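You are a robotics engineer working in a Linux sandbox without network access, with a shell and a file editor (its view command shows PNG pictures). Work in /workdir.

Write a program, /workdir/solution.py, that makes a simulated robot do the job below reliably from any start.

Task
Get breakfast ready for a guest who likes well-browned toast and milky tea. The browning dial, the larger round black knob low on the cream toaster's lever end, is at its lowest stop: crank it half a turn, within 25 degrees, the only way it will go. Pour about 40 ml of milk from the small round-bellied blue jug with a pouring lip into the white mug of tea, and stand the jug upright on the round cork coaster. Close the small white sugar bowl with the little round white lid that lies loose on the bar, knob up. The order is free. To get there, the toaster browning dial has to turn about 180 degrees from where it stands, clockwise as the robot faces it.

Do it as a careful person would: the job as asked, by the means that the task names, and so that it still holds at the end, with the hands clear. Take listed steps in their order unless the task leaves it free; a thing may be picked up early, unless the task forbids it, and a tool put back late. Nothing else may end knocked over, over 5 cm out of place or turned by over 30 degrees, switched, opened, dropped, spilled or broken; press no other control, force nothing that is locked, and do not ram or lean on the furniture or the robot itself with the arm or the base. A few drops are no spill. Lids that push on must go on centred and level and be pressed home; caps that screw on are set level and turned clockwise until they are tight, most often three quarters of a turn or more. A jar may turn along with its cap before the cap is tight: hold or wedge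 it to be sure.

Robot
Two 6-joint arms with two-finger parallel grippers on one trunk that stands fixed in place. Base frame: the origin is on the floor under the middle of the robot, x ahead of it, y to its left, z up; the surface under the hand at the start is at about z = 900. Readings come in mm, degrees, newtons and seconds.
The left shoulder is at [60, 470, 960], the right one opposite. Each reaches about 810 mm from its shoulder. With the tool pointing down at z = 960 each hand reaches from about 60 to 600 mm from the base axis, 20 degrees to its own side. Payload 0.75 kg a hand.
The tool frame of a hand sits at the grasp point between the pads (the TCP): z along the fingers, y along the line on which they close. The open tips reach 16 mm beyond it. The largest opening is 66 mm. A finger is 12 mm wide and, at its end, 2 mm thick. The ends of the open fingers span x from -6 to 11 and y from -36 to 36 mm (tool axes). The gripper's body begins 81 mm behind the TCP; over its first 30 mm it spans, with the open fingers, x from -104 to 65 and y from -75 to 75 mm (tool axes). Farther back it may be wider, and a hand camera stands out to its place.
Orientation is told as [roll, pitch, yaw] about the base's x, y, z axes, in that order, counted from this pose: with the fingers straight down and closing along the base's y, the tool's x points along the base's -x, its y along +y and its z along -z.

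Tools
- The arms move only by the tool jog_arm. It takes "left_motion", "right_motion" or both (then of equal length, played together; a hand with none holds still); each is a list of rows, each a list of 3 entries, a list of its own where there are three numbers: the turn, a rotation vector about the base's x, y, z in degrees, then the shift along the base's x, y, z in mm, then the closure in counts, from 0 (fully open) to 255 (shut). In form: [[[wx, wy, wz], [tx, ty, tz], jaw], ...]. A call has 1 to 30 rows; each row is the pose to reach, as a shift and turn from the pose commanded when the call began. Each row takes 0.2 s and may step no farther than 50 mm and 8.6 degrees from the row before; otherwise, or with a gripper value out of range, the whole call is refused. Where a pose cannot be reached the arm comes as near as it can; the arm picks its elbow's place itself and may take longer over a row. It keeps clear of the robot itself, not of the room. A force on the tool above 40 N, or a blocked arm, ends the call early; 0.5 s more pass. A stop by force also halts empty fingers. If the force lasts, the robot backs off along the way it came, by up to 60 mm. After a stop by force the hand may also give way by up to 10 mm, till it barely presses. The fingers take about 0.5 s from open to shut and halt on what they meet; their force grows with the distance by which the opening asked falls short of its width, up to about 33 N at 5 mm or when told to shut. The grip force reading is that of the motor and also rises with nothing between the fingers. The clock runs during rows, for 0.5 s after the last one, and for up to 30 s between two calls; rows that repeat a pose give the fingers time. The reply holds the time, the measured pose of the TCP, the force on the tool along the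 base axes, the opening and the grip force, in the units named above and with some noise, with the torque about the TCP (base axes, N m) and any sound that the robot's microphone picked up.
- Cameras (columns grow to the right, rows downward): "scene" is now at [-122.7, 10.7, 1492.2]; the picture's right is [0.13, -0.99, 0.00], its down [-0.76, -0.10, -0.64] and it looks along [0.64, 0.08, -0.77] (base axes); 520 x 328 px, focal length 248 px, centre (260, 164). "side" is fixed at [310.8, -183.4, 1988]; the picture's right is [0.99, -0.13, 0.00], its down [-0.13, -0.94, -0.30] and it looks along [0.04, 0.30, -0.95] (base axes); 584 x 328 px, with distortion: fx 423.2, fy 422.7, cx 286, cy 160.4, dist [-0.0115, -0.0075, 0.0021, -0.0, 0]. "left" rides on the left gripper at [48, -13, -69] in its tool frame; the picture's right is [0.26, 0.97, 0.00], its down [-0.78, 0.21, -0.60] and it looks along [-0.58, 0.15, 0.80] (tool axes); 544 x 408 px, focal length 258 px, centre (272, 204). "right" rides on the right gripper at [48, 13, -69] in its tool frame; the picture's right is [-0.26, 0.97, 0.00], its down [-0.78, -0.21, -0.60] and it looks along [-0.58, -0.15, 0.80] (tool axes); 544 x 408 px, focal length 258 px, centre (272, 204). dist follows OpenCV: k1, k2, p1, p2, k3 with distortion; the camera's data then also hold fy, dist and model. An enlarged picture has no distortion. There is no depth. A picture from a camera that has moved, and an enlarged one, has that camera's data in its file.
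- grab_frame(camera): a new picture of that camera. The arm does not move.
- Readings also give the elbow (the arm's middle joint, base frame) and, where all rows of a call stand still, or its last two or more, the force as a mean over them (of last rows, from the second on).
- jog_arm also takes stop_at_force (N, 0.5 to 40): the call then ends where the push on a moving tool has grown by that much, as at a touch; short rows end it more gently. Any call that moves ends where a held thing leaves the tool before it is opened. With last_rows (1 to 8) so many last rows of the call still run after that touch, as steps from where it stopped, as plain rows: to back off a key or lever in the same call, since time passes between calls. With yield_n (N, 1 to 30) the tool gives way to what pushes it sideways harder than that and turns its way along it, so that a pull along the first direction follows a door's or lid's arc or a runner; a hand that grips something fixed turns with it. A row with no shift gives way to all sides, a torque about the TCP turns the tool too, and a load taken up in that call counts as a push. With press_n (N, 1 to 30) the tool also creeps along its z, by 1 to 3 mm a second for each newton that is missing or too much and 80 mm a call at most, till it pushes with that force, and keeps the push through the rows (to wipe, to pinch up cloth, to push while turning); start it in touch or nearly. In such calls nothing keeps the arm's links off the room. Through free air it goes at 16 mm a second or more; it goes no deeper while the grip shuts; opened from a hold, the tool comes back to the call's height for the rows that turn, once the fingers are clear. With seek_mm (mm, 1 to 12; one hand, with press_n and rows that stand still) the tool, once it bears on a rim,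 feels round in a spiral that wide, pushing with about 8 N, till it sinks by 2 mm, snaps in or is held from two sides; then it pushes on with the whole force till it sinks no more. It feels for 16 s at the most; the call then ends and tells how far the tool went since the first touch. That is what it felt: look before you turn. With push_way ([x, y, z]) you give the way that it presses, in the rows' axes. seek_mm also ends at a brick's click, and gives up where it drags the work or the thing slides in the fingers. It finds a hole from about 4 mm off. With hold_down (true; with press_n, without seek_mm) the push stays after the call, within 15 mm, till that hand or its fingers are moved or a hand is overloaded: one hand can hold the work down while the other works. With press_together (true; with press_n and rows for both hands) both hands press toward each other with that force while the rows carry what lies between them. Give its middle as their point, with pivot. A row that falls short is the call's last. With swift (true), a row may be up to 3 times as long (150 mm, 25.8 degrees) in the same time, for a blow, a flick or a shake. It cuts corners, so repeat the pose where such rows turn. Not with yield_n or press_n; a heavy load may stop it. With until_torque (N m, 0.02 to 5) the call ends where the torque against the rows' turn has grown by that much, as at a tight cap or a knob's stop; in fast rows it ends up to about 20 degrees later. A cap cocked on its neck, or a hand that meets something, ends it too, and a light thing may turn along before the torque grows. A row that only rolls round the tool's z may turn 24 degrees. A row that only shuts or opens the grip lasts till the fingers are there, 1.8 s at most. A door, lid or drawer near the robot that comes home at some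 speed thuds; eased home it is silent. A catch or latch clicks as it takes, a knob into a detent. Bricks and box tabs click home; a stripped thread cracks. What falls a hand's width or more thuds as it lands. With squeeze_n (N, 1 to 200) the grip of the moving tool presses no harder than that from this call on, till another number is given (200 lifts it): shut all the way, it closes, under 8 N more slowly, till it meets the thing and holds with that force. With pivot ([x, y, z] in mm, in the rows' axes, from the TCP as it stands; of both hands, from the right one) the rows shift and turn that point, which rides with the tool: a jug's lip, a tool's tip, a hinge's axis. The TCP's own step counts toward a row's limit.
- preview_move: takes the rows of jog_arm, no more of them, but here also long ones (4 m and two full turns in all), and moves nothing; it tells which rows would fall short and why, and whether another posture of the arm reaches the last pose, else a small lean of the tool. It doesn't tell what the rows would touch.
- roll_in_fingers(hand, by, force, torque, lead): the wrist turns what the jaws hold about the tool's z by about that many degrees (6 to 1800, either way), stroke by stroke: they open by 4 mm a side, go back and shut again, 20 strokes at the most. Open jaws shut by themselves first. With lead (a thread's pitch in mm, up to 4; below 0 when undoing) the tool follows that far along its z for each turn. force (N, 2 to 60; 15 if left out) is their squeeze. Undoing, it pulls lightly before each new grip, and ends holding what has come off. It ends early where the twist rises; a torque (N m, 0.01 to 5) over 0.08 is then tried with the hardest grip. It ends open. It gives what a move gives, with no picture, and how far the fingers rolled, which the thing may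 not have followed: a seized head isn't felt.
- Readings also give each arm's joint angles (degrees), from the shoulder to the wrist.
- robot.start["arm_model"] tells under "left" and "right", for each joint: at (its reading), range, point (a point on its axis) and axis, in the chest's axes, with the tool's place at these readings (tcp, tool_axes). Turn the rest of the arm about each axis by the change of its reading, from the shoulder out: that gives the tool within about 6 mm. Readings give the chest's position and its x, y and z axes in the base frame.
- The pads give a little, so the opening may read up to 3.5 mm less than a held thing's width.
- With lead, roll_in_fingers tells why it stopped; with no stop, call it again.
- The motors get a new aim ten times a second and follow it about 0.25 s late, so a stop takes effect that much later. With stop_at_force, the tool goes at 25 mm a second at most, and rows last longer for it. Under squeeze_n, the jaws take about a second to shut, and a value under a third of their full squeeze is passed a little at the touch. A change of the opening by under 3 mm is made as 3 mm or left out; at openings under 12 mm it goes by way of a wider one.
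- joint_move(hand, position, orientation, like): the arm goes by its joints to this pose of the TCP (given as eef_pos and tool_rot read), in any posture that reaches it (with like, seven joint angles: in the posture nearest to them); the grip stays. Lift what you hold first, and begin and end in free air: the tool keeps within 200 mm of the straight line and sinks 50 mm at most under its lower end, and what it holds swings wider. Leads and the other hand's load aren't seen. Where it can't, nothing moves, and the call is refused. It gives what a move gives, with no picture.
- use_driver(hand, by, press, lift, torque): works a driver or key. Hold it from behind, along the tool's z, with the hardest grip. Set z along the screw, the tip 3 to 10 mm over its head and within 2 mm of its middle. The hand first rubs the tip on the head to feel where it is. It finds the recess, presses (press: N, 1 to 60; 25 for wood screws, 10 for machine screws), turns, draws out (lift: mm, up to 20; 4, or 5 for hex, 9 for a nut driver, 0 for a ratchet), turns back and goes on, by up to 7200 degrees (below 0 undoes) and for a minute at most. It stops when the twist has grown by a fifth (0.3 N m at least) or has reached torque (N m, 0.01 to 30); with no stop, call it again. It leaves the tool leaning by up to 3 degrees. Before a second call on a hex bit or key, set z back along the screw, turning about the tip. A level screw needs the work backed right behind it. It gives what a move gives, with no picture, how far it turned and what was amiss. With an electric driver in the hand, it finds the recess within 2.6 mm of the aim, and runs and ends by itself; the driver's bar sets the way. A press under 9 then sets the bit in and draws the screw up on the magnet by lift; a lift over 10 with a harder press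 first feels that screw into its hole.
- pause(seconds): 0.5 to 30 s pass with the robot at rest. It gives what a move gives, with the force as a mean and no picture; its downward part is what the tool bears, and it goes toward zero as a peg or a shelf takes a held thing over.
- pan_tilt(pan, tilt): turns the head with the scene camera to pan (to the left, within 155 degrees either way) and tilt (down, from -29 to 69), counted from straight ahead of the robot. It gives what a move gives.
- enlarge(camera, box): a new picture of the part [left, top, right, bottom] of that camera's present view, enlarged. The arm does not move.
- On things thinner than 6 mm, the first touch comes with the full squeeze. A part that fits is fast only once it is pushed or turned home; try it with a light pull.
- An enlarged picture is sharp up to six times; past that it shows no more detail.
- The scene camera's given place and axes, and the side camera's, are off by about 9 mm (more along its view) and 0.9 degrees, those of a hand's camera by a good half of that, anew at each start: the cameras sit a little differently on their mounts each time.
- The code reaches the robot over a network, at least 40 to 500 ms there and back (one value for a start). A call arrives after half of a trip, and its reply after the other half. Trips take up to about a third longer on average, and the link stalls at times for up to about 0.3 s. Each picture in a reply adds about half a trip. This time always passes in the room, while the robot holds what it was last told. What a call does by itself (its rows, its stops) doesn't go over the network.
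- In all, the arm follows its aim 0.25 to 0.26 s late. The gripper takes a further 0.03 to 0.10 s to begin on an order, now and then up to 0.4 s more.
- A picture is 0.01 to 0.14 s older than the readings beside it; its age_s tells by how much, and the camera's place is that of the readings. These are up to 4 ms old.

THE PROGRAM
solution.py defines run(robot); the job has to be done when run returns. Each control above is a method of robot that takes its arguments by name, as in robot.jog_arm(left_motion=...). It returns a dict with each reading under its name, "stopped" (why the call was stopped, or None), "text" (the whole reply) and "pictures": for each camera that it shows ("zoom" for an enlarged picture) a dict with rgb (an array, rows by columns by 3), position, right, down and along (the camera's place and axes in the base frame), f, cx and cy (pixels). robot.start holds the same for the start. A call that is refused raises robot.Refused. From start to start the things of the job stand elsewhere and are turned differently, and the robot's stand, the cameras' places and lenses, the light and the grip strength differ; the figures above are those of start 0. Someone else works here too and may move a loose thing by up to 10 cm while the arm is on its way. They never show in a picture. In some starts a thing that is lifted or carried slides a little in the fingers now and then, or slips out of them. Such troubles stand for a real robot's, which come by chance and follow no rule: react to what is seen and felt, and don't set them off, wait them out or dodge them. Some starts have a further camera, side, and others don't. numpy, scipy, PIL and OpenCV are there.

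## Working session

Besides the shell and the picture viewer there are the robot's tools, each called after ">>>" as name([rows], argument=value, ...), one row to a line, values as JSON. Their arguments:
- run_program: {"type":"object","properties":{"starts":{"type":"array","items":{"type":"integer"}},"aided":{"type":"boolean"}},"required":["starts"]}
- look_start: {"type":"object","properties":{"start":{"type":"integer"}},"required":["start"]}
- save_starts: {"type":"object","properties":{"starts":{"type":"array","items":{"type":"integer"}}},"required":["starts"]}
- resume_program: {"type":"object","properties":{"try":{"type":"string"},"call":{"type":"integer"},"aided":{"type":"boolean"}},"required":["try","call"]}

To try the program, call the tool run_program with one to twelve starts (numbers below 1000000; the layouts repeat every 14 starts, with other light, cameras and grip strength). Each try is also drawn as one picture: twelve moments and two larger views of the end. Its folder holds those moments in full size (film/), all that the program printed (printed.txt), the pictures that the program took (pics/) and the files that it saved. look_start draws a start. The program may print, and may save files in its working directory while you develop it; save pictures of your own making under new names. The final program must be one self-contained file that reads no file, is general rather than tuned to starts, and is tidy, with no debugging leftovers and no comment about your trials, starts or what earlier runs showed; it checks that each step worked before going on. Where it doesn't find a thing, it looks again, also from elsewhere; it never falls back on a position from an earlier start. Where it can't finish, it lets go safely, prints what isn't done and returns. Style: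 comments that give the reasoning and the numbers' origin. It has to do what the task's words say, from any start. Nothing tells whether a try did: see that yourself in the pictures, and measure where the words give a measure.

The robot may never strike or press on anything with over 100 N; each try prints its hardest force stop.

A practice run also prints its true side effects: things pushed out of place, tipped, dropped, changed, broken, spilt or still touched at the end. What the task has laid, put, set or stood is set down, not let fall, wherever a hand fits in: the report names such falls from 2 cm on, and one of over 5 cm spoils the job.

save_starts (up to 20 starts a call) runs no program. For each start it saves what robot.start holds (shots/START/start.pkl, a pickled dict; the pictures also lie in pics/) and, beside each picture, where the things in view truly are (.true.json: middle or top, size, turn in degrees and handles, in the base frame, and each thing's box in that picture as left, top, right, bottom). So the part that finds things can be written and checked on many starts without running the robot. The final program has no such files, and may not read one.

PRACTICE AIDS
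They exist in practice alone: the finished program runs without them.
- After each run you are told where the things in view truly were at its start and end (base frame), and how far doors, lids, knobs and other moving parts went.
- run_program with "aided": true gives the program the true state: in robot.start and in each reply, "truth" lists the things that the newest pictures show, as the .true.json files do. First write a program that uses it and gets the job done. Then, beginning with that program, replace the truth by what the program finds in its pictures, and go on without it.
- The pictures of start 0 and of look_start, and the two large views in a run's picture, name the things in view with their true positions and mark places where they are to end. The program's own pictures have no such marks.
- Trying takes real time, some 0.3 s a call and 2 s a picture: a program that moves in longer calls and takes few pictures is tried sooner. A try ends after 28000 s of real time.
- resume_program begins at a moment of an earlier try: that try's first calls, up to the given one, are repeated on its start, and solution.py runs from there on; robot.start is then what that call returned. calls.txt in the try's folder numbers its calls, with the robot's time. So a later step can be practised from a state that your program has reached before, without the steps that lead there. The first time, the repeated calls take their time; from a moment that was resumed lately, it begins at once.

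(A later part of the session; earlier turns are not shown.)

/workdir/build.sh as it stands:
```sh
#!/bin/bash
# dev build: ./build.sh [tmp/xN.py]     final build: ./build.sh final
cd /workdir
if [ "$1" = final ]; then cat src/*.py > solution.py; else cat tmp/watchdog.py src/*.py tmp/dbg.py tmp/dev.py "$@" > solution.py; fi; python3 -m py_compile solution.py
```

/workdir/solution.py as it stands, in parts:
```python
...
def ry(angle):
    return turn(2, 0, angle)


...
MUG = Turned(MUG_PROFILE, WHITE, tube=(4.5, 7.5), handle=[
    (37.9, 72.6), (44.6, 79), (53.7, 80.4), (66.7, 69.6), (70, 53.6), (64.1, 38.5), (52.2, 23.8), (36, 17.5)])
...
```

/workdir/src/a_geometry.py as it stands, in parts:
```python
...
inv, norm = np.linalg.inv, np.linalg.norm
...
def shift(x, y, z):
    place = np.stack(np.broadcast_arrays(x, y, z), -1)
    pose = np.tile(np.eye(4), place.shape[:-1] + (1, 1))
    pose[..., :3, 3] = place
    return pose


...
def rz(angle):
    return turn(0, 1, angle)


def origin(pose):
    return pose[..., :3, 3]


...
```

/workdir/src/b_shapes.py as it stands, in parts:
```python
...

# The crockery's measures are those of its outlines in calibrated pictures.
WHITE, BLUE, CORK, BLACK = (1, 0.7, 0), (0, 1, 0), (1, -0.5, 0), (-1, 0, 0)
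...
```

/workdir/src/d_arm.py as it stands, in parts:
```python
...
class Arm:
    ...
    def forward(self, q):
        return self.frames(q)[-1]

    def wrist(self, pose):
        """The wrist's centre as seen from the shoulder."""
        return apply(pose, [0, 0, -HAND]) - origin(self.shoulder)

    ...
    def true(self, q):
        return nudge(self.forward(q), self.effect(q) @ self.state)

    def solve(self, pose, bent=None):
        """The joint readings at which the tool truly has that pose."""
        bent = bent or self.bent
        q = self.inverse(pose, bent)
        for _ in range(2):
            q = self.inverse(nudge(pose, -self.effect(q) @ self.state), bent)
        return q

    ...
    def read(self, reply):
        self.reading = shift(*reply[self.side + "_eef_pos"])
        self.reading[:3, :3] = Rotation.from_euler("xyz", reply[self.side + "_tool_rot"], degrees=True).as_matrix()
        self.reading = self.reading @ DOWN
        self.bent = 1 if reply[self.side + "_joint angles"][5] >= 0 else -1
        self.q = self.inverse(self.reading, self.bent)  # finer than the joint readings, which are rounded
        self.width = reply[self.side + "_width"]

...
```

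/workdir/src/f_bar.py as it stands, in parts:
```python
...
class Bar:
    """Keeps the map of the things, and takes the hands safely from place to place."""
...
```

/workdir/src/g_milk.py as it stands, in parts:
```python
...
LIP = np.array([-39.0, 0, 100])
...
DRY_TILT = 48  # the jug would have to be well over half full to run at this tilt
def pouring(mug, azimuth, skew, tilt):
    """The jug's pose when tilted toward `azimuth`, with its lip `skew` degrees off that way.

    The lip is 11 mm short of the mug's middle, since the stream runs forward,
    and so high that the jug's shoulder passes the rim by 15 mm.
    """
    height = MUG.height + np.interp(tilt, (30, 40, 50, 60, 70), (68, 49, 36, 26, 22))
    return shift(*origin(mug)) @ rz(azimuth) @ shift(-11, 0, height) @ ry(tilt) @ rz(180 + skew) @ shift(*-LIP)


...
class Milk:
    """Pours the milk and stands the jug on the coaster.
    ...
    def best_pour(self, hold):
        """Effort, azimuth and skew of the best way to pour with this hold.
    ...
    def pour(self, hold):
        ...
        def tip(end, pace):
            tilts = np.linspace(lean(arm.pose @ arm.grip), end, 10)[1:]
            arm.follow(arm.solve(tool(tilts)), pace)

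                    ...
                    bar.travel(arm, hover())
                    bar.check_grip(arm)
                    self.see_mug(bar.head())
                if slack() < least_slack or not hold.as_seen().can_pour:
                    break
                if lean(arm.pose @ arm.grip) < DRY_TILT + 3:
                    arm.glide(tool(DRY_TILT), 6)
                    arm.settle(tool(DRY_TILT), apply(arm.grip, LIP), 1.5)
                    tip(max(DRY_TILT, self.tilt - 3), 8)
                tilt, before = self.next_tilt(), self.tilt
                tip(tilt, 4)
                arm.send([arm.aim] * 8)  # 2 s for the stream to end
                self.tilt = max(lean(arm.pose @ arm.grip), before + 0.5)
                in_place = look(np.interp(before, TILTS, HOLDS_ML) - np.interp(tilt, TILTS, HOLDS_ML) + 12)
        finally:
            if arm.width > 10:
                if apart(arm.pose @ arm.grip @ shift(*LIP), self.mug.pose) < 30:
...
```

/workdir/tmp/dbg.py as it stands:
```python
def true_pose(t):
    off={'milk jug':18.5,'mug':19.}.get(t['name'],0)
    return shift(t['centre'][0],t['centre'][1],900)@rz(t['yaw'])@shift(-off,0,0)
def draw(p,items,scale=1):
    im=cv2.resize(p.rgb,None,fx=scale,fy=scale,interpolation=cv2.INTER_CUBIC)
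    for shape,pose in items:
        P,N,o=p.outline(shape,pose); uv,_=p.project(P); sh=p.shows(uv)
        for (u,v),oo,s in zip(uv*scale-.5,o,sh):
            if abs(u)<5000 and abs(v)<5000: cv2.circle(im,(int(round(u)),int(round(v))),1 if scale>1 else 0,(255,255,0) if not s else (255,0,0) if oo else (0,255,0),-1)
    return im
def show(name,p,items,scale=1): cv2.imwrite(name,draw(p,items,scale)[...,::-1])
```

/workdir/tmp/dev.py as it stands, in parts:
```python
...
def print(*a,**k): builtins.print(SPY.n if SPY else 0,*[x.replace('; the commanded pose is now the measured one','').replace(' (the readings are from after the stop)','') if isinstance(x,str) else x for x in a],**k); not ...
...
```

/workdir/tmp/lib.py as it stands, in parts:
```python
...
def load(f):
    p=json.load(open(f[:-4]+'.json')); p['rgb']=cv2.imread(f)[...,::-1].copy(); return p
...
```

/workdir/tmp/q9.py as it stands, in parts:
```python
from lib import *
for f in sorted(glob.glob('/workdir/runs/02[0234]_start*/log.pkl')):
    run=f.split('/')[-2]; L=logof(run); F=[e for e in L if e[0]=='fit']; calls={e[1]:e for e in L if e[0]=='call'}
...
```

View /workdir/tmp/m.png

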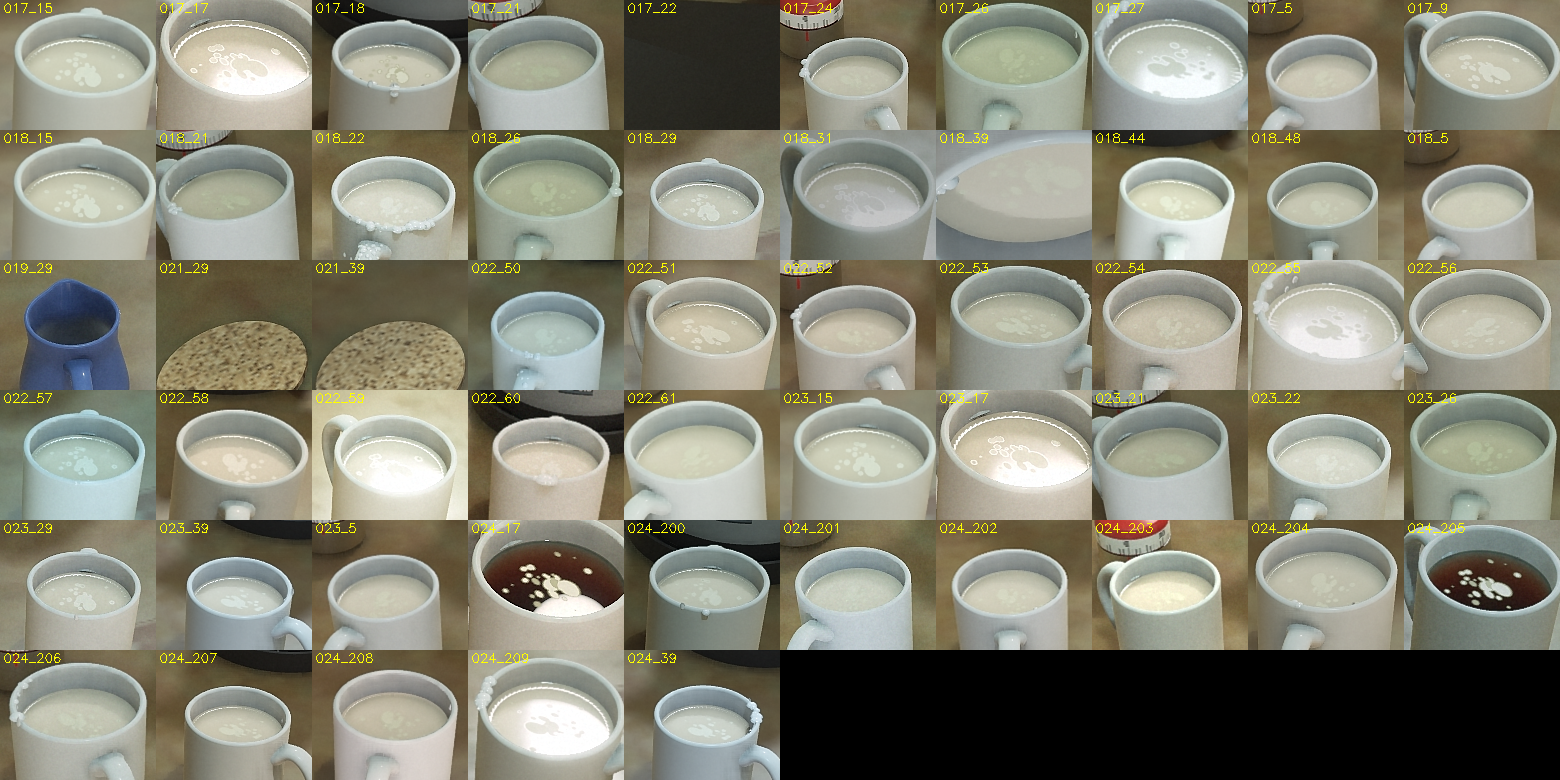

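```bash
cd /workdir && for r in runs/02[234]_*; do echo -n "$(basename $r | sed s/start//): "; grep -h ">> pour \|^[0-9]* measure" $r/detail.txt | awk '/pour \[/{s=$0; sub(/.*\[/,"",s); sub(/\].*/,"",s); gsub(/ +/," ",s); printf "[%s] ", s} /measure/{for(i=1;i<=NF;i++) if($i=="ml"){ v=$(i+1); t=$(i+3); if(t!=lt && $3=="True") {printf "%s@%d ", v, t; lt=t}} }'; echo; done | cut -c1-210
```

```text
022_50: 0.0@48 [ 3.7 300. 27. ] 0.0@53 0.9@58 21.7@63 35.2@67 40.6@67 
022_51: 0.0@48 [ 1.6 120. -10. ] 0.9@54 0.9@59 15.3@65 32.5@69 38.8@70 42.4@71 
022_52: 0.0@48 [ 5. 220. 33.] 0.0@53 0.9@58 12.6@64 29.8@68 37.9@70 
022_53: 0.0@48 [ 6.8 140. -33. ] 0.0@53 0.0@58 3.6@63 28.9@68 33.4@70 37.9@71 
022_54: 0.0@48 [ 6. 290. 33.] 0.9@53 0.0@58 0.0@64 29.8@70 38.8@71 
022_55: 0.0@48 [ 6.3 200. 33. ] 0.0@53 0.0@58 0.0@63 17.1@70 37.0@74 
022_56: 0.0@48 [ 2.2 60. -20. ] 0.0@53 0.0@58 0.0@63 17.1@69 32.5@73 37.9@75 
022_57: 0.0@48 [ 2.7 290. 20. ] 0.0@53 0.9@58 23.5@63 36.1@66 39.7@67 
022_58: 0.0@48 [ 2.2 300. 20. ] 0.9@53 0.9@58 0.9@64 27.1@69 38.8@72 
022_59: 0.0@48 [ 0.9 130. 0. ] [ 0.9 130. 0. ] 0.0@53 0.0@58 0.0@64 37.9@70 36.1@71 39.7@72 37.9@73 
022_60: 0.0@48 [ 5.4 280. 33. ] 0.0@53 0.0@58 0.0@63 15.3@69 37.9@74 
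022_61: 0.0@48 [ 2.2 70. -20. ] 0.0@53 0.0@58 6.3@64 28.9@69 39.7@72 
023_15: 0.0@48 [ 2.4 140. -20. ] -0.9@53 -0.9@58 -0.9@63 17.1@69 32.5@73 37.9@75 
023_17: 0.0@48 [ 0.9 130. 0. ] -0.9@53 0.0@59 29.8@64 40.6@66 
023_21: 0.0@48 [ 3.7 240. 20. ] 0.0@53 0.0@59 0.9@64 26.2@70 37.0@73 
023_22: 0.0@48 [ 3.8 290. 27. ] [ 4.1 140. -27. ] 0.0@53 0.0@58 13.5@64 29.8@68 39.7@70 
023_26: 0.0@48 [ 5.2 290. 33. ] 0.0@53 0.0@58 0.0@63 12.6@68 34.3@73 37.9@74 
023_29: 0.0@48 [ 2.2 290. 20. ] 0.0@53 0.0@58 22.6@64 32.5@66 37.9@67 
023_39: 0.0@48 [ 4.7 140. -33. ] 0.0@53 -0.9@59 0.0@64 17.1@70 33.4@75 38.8@77 
023_5: 0.0@48 [ 2.2 70. -20. ] 0.0@53 0.0@58 0.0@64 28.0@70 36.1@72 39.7@73 
024_17: 0.0@48 [ 0.9 130. 0. ] -0.9@53 0.0@59 25.3@64 37.0@67 
024_200: 0.0@48 [ 5. 280. 33.] 0.0@53 0.0@58 9.9@63 34.3@68 34.3@69 40.6@70 
024_201: 0.0@48 [ 2.2 70. -20. ] 0.0@53 0.0@58 16.2@64 30.7@68 38.8@69 
024_202: 0.0@48 [ 2.8 60. -20. ] 0.0@53 0.0@58 16.2@63 32.5@66 37.9@67 
024_203: 0.0@48 [ 4. 240. 27.] -0.9@53 0.0@58 9.9@63 28.0@68 39.7@70 
024_204: 0.0@48 [ 5. 300. 33.] 0.0@53 0.0@58 0.0@64 11.7@69 43.3@76 
024_205: 0.0@48 [ 1.3 120. -10. ] 0.0@53 4.5@59 26.2@64 40.6@67 
024_206: 0.0@48 [ 5.6 210. 33. ] 0.0@53 0.0@58 11.7@64 28.0@68 37.0@70 
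024_207: 0.0@48 [ 6.7 120. -33. ] 0.0@53 0.0@59 0.0@64 18.1@71 35.2@75 40.6@77 
024_208: 0.0@48 [ 8.1 130. -33. ] [ 7.4 130. -33. ] 0.0@53 0.0@58 0.0@63 24.4@69 38.8@72 
024_209: 0.0@48 [ 4.9 200. 33. ] 0.0@53 0.0@58 0.0@63 18.1@69 [ 4.6 200. 33. ] 18.1@68 29.8@71 39.7@74 
024_39: 0.0@48 [ 4.6 140. -33. ] 0.0@53 0.0@58 -0.9@63 0.0@68 31.6@77 38.8@79 
```

```bash
cd /workdir && cat > tmp/seq.py <<'E'
import sys,glob,cv2,numpy as np,pickle
sys.path.insert(0,'/workdir/tmp')
rows=[]
for run in sys.argv[1:]:
    L=pickle.load(open(run+'/log.pkl','rb'))
    calls={e[1]:e for e in L if e[0]=='call'}
    teas=[e for e in L if e[0]=='tea']
    lv=[e[5] or 0 for e in teas]; first=lv[0]
    k=next(i for i,v in enumerate(lv) if v>first+2.5)
    row=[]
    for e in teas[max(0,k-3):k+5]:
        p=calls[e[1]][4]['pictures']; a=np.asarray(list(p.values())[0]['rgb'])[...,::-1]; h,w=a.shape[:2]
        a=a[h//2-150:h//2+20,w//2-97:w//2+98].copy()
        cv2.putText(a,'%s %d %.0f'%(run.split('/')[-1].replace('start',''),e[1],((e[5] or 0)-first)*3.61),(3,165),0,.42,(0,255,255),1); row.append(a)
    while len(row)<8: row.append(row[0]*0)
    rows.append(np.hstack(row))
cv2.imwrite('tmp/m.png',np.vstack(rows))
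E
python3 tmp/seq.py runs/024_start17 runs/024_start205 runs/023_start17 runs/024_start209 runs/024_start206 runs/024_start39
```

```text
(no output)
```

View /workdir/tmp/m.png

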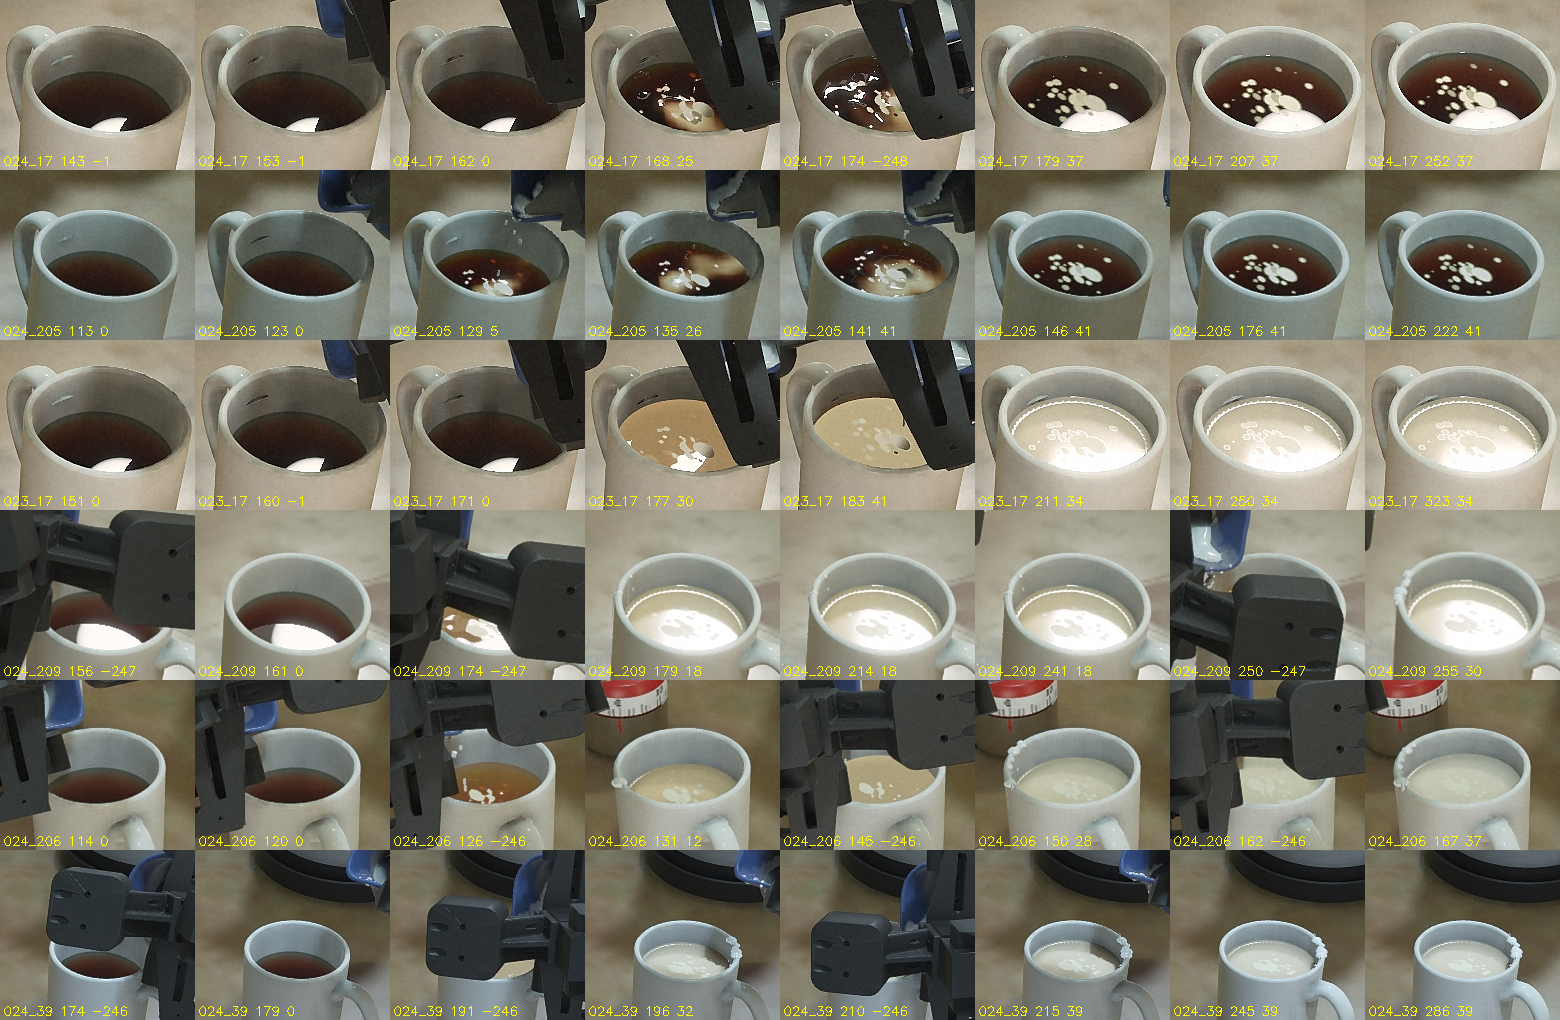

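```bash
cd /workdir
grep -n "JUG" src/b_shapes.py | head; sed -n '/^def jug/,/^$/p;/^JUG/,/^$/p' src/b_shapes.py | head -50
cat > tmp/r1.py <<'E'
import pickle,json,glob,sys
src=''.join(open(f).read() for f in sorted(glob.glob('/workdir/src/*.py')))
exec(src); exec(open('/workdir/tmp/dbg.py').read())
np.set_printoptions(suppress=True,precision=1,linewidth=200)
class R: pass
names={'mug':'mug','milk jug':'jug','sugar bowl':'bowl','sugar bowl lid':'lid','coaster':'coaster'}
p0=pouring
def mk(k):
    def pouring(mug,azimuth,skew,tilt):
        return shift(*origin(mug))@rz(azimuth)@shift(0,k*np.asarray(skew,float)**3/4000,0)@rz(-azimuth)@shift(*-origin(mug))@p0(mug,azimuth,skew,tilt)
    return pouring
for s in range(14):
    r=R(); r.start=pickle.load(open(f'/workdir/shots/{s}/start.pkl','rb'))
    bar=Bar(r); T={}
    for f in glob.glob(f'/workdir/shots/{s}/pics/*.true.json'):
        d=json.load(open(f))
        for t in (d if isinstance(d,list) else d['things']): T[t['name']]=t
    for n,a in names.items():
        th=getattr(bar,a); th.pose=true_pose(T[n]); th.seen=True
    if 'toaster browning dial' in T:
        c=T['toaster browning dial']['centre']; bar.toaster.pose=shift(c[0]+6,c[1],900); bar.toaster.seen=True
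    m=Milk(bar); line='%2d mug %s'%(s,origin(bar.mug.pose)[:2].round())
    for k in (0,1):
        pouring=mk(k)
        res=sorted([(*m.best_pour(h),i) for i,h in enumerate(m.holds)])
        c,az,sk,i=res[0]; h=m.holds[i]
        q=h.arm.solve(np.stack([pouring(bar.mug.pose,az,sk,t) for t in (48,58,70,82)])@h.tool,1)
        line+=' | %.1f %s d%d a%d az%d sk%d reach %.0f'%(c,h.arm.side[0],h.dip,h.aside,az,sk,norm(h.arm.wrist(h.arm.forward(q)),axis=-1).max())
    print(line)
E
timeout 500 python3 tmp/r1.py
```

```text
119:JUG_PROFILE = [
126:JUG = Turned(JUG_PROFILE, BLUE, tube=(4.1, 6.5), lip=(8.4, 19.7, 67.6), handle=[
JUG_PROFILE = [
    (20, 0), (26.4, 0), (27.8, 1.5), (31.1, 10.9), (34.4, 21.2), (37.3, 35), (36.1, 46.9), (32.5, 62.2),
    (30.2, 73.2), (29.2, 81.6), (29.8, 91), (31, 98.4), (30.6, 99.4), (29.4, 100), (28.3, 99.4), (27.8, 98.2),
    (26.6, 91), (25.8, 82), (26.3, 73), (28.2, 62), (32.3, 46.9), (34.4, 34), (31.8, 21), (24, 5)]
MUG_PROFILE = [
    (25, 0), (32.7, 0), (36.3, 2), (37.6, 5.6), (38.4, 45), (39.1, 85), (39.2, 93), (38.3, 94.2), (36.7, 95),
    (35.8, 94.3), (35.1, 93), (34.1, 85), (33.7, 45), (33, 10)]
JUG = Turned(JUG_PROFILE, BLUE, tube=(4.1, 6.5), lip=(8.4, 19.7, 67.6), handle=[
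    (27.6, 75.3), (35.3, 83.2), (46.1, 87.7), (65, 79.9), (71, 62.5), (62.9, 44.9), (50, 32.1), (33, 23.4)])
MUG = Turned(MUG_PROFILE, WHITE, tube=(4.5, 7.5), handle=[
    (37.9, 72.6), (44.6, 79), (53.7, 80.4), (66.7, 69.6), (70, 53.6), (64.1, 38.5), (52.2, 23.8), (36, 17.5)])
SEAT = 58.0  # height of the lid's underside when its brim lies on the bowl's rim
BOWL_SIDE = [(20, 0), (28.4, 0), (28.6, 0.9), (29.5, 4.2), (35, 12), (42.4, 23.1), (44.4, 33.7), (41.8, 45.7),
             (38.9, 54.8), (37.9, 58.2), (38.8, 63.3)]
LID_TOP = [(38.9, 8.6), (38.3, 10.3), (30.1, 13.5), (18.1, 17.3), (8.2, 19.5), (5.9, 20.6), (5.1, 23.7),
           (7.5, 26.6), (9.8, 30.5), (8.4, 34.5), (5.1, 36), (0, 36)]
BOWL = Turned(BOWL_SIDE + [(38.3, 64.3), (36.4, 65), (35.2, 64), (34.4, 62.5), (33.9, 58.1), (36.4, 53.3), (40, 40)],
              WHITE)
LID = Turned([(28, 0), (32.2, 0), (33, 1), (33, 6), (34, 7), (38.3, 7)] + LID_TOP, WHITE)
CLOSED_BOWL = Turned(BOWL_SIDE + [(radius, SEAT + height) for radius, height in LID_TOP], WHITE)
COASTER = Turned([(40, 0), (49, 0), (50, 1), (50, 5), (49, 6), (40, 6)], CORK)

 0 mug [503.  33.] | 2.2 l d45 a47 az220 sk10 reach 556 | 2.2 l d45 a47 az220 sk10 reach 556
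 1 mug [ 585. -103.] | 2.3 r d45 a47 az290 sk20 reach 547 | 2.4 r d45 a47 az290 sk20 reach 549
 2 mug [ 598. -177.] | 1.4 r d45 a47 az290 sk10 reach 547 | 1.4 r d45 a47 az290 sk10 reach 547
 3 mug [ 466. -110.] | 0.9 r d45 a-47 az130 sk0 reach 512 | 0.9 r d45 a-47 az130 sk0 reach 512
 4 mug [ 658. -154.] | 4.6 r d45 a47 az280 sk33 reach 549 | 5.4 r d45 a47 az280 sk33 reach 557
 5 mug [570. 113.] | 2.2 l d45 a47 az230 sk10 reach 556 | 2.2 l d45 a-47 az70 sk-20 reach 533
 6 mug [577.  76.] | 3.0 l d45 a47 az220 sk20 reach 555 | 3.2 l d45 a47 az220 sk27 reach 543
 7 mug [616. 139.] | 3.1 l d45 a-47 az80 sk-20 reach 555 | 3.1 l d45 a-47 az80 sk-20 reach 556
 8 mug [575. -49.] | 3.7 r d45 a-47 az140 sk-27 reach 552 | 4.2 r d45 a-47 az140 sk-27 reach 557
 9 mug [ 532. -140.] | 1.0 r d45 a-47 az120 sk0 reach 542 | 1.0 r d45 a-47 az120 sk0 reach 542
10 mug [599.  40.] | 6.0 l d45 a47 az210 sk33 reach 562 | 7.6 l d45 a-47 az70 sk-33 reach 569
11 mug [629. -86.] | 5.5 r d45 a-47 az140 sk-33 reach 558 | 7.0 r d45 a-47 az140 sk-33 reach 566
12 mug [574. -23.] | 5.0 r d45 a47 az290 sk33 reach 554 | 6.0 r d45 a47 az290 sk33 reach 562
13 mug [ 444. -100.] | 0.9 r d45 a-47 az130 sk0 reach 505 | 0.9 r d45 a-47 az130 sk0 reach 505
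```

```bash
cd /workdir && cp solution.py old/solution_025_final.py && python3 - <<'E'
p='src/g_milk.py'; s=open(p).read()
a='''    and so high that the jug's shoulder passes the rim by 15 mm.
    """
    height = MUG.height + np.interp(tilt, (30, 40, 50, 60, 70), (68, 49, 36, 26, 22))
    return shift(*origin(mug)) @ rz(azimuth) @ shift(-11, 0, height) @ ry(tilt) @ rz(180 + skew) @ shift(*-LIP)
'''
b='''    and so high that the jug's shoulder passes the rim by 15 mm. At a skew of 33
    the rim beside the lip is nearly as low as the lip, and the milk runs in a band
    that ends 33 mm aside, at the mug's wall: the jug moves 7 mm the other way.
    """
    height = MUG.height + np.interp(tilt, (30, 40, 50, 60, 70), (68, 49, 36, 26, 22))
    lip = shift(-11, 7 * (skew / 33) ** 3, height)
    return shift(*origin(mug)) @ rz(azimuth) @ lip @ ry(tilt) @ rz(180 + skew) @ shift(*-LIP)
'''
assert a in s; s=s.replace(a,b)
a="tip(max(DRY_TILT, self.tilt - 3), 8)"; assert a in s
s=s.replace(a,"tip(max(DRY_TILT, self.tilt - 3), 5)")
open(p,'w').write(s)
E
./build.sh && timeout 300 python3 tmp/r1.py | cut -d'|' -f1,2 | sed -n '5p;11,13p'
```

```text
 4 mug [ 658. -154.] | 5.2 r d45 a47 az280 sk33 reach 556 
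10 mug [599.  40.] | 7.2 l d45 a-47 az70 sk-33 reach 567 
11 mug [629. -86.] | 6.6 r d45 a-47 az140 sk-33 reach 565 
12 mug [574. -23.] | 5.8 r d45 a47 az290 sk33 reach 560 
```

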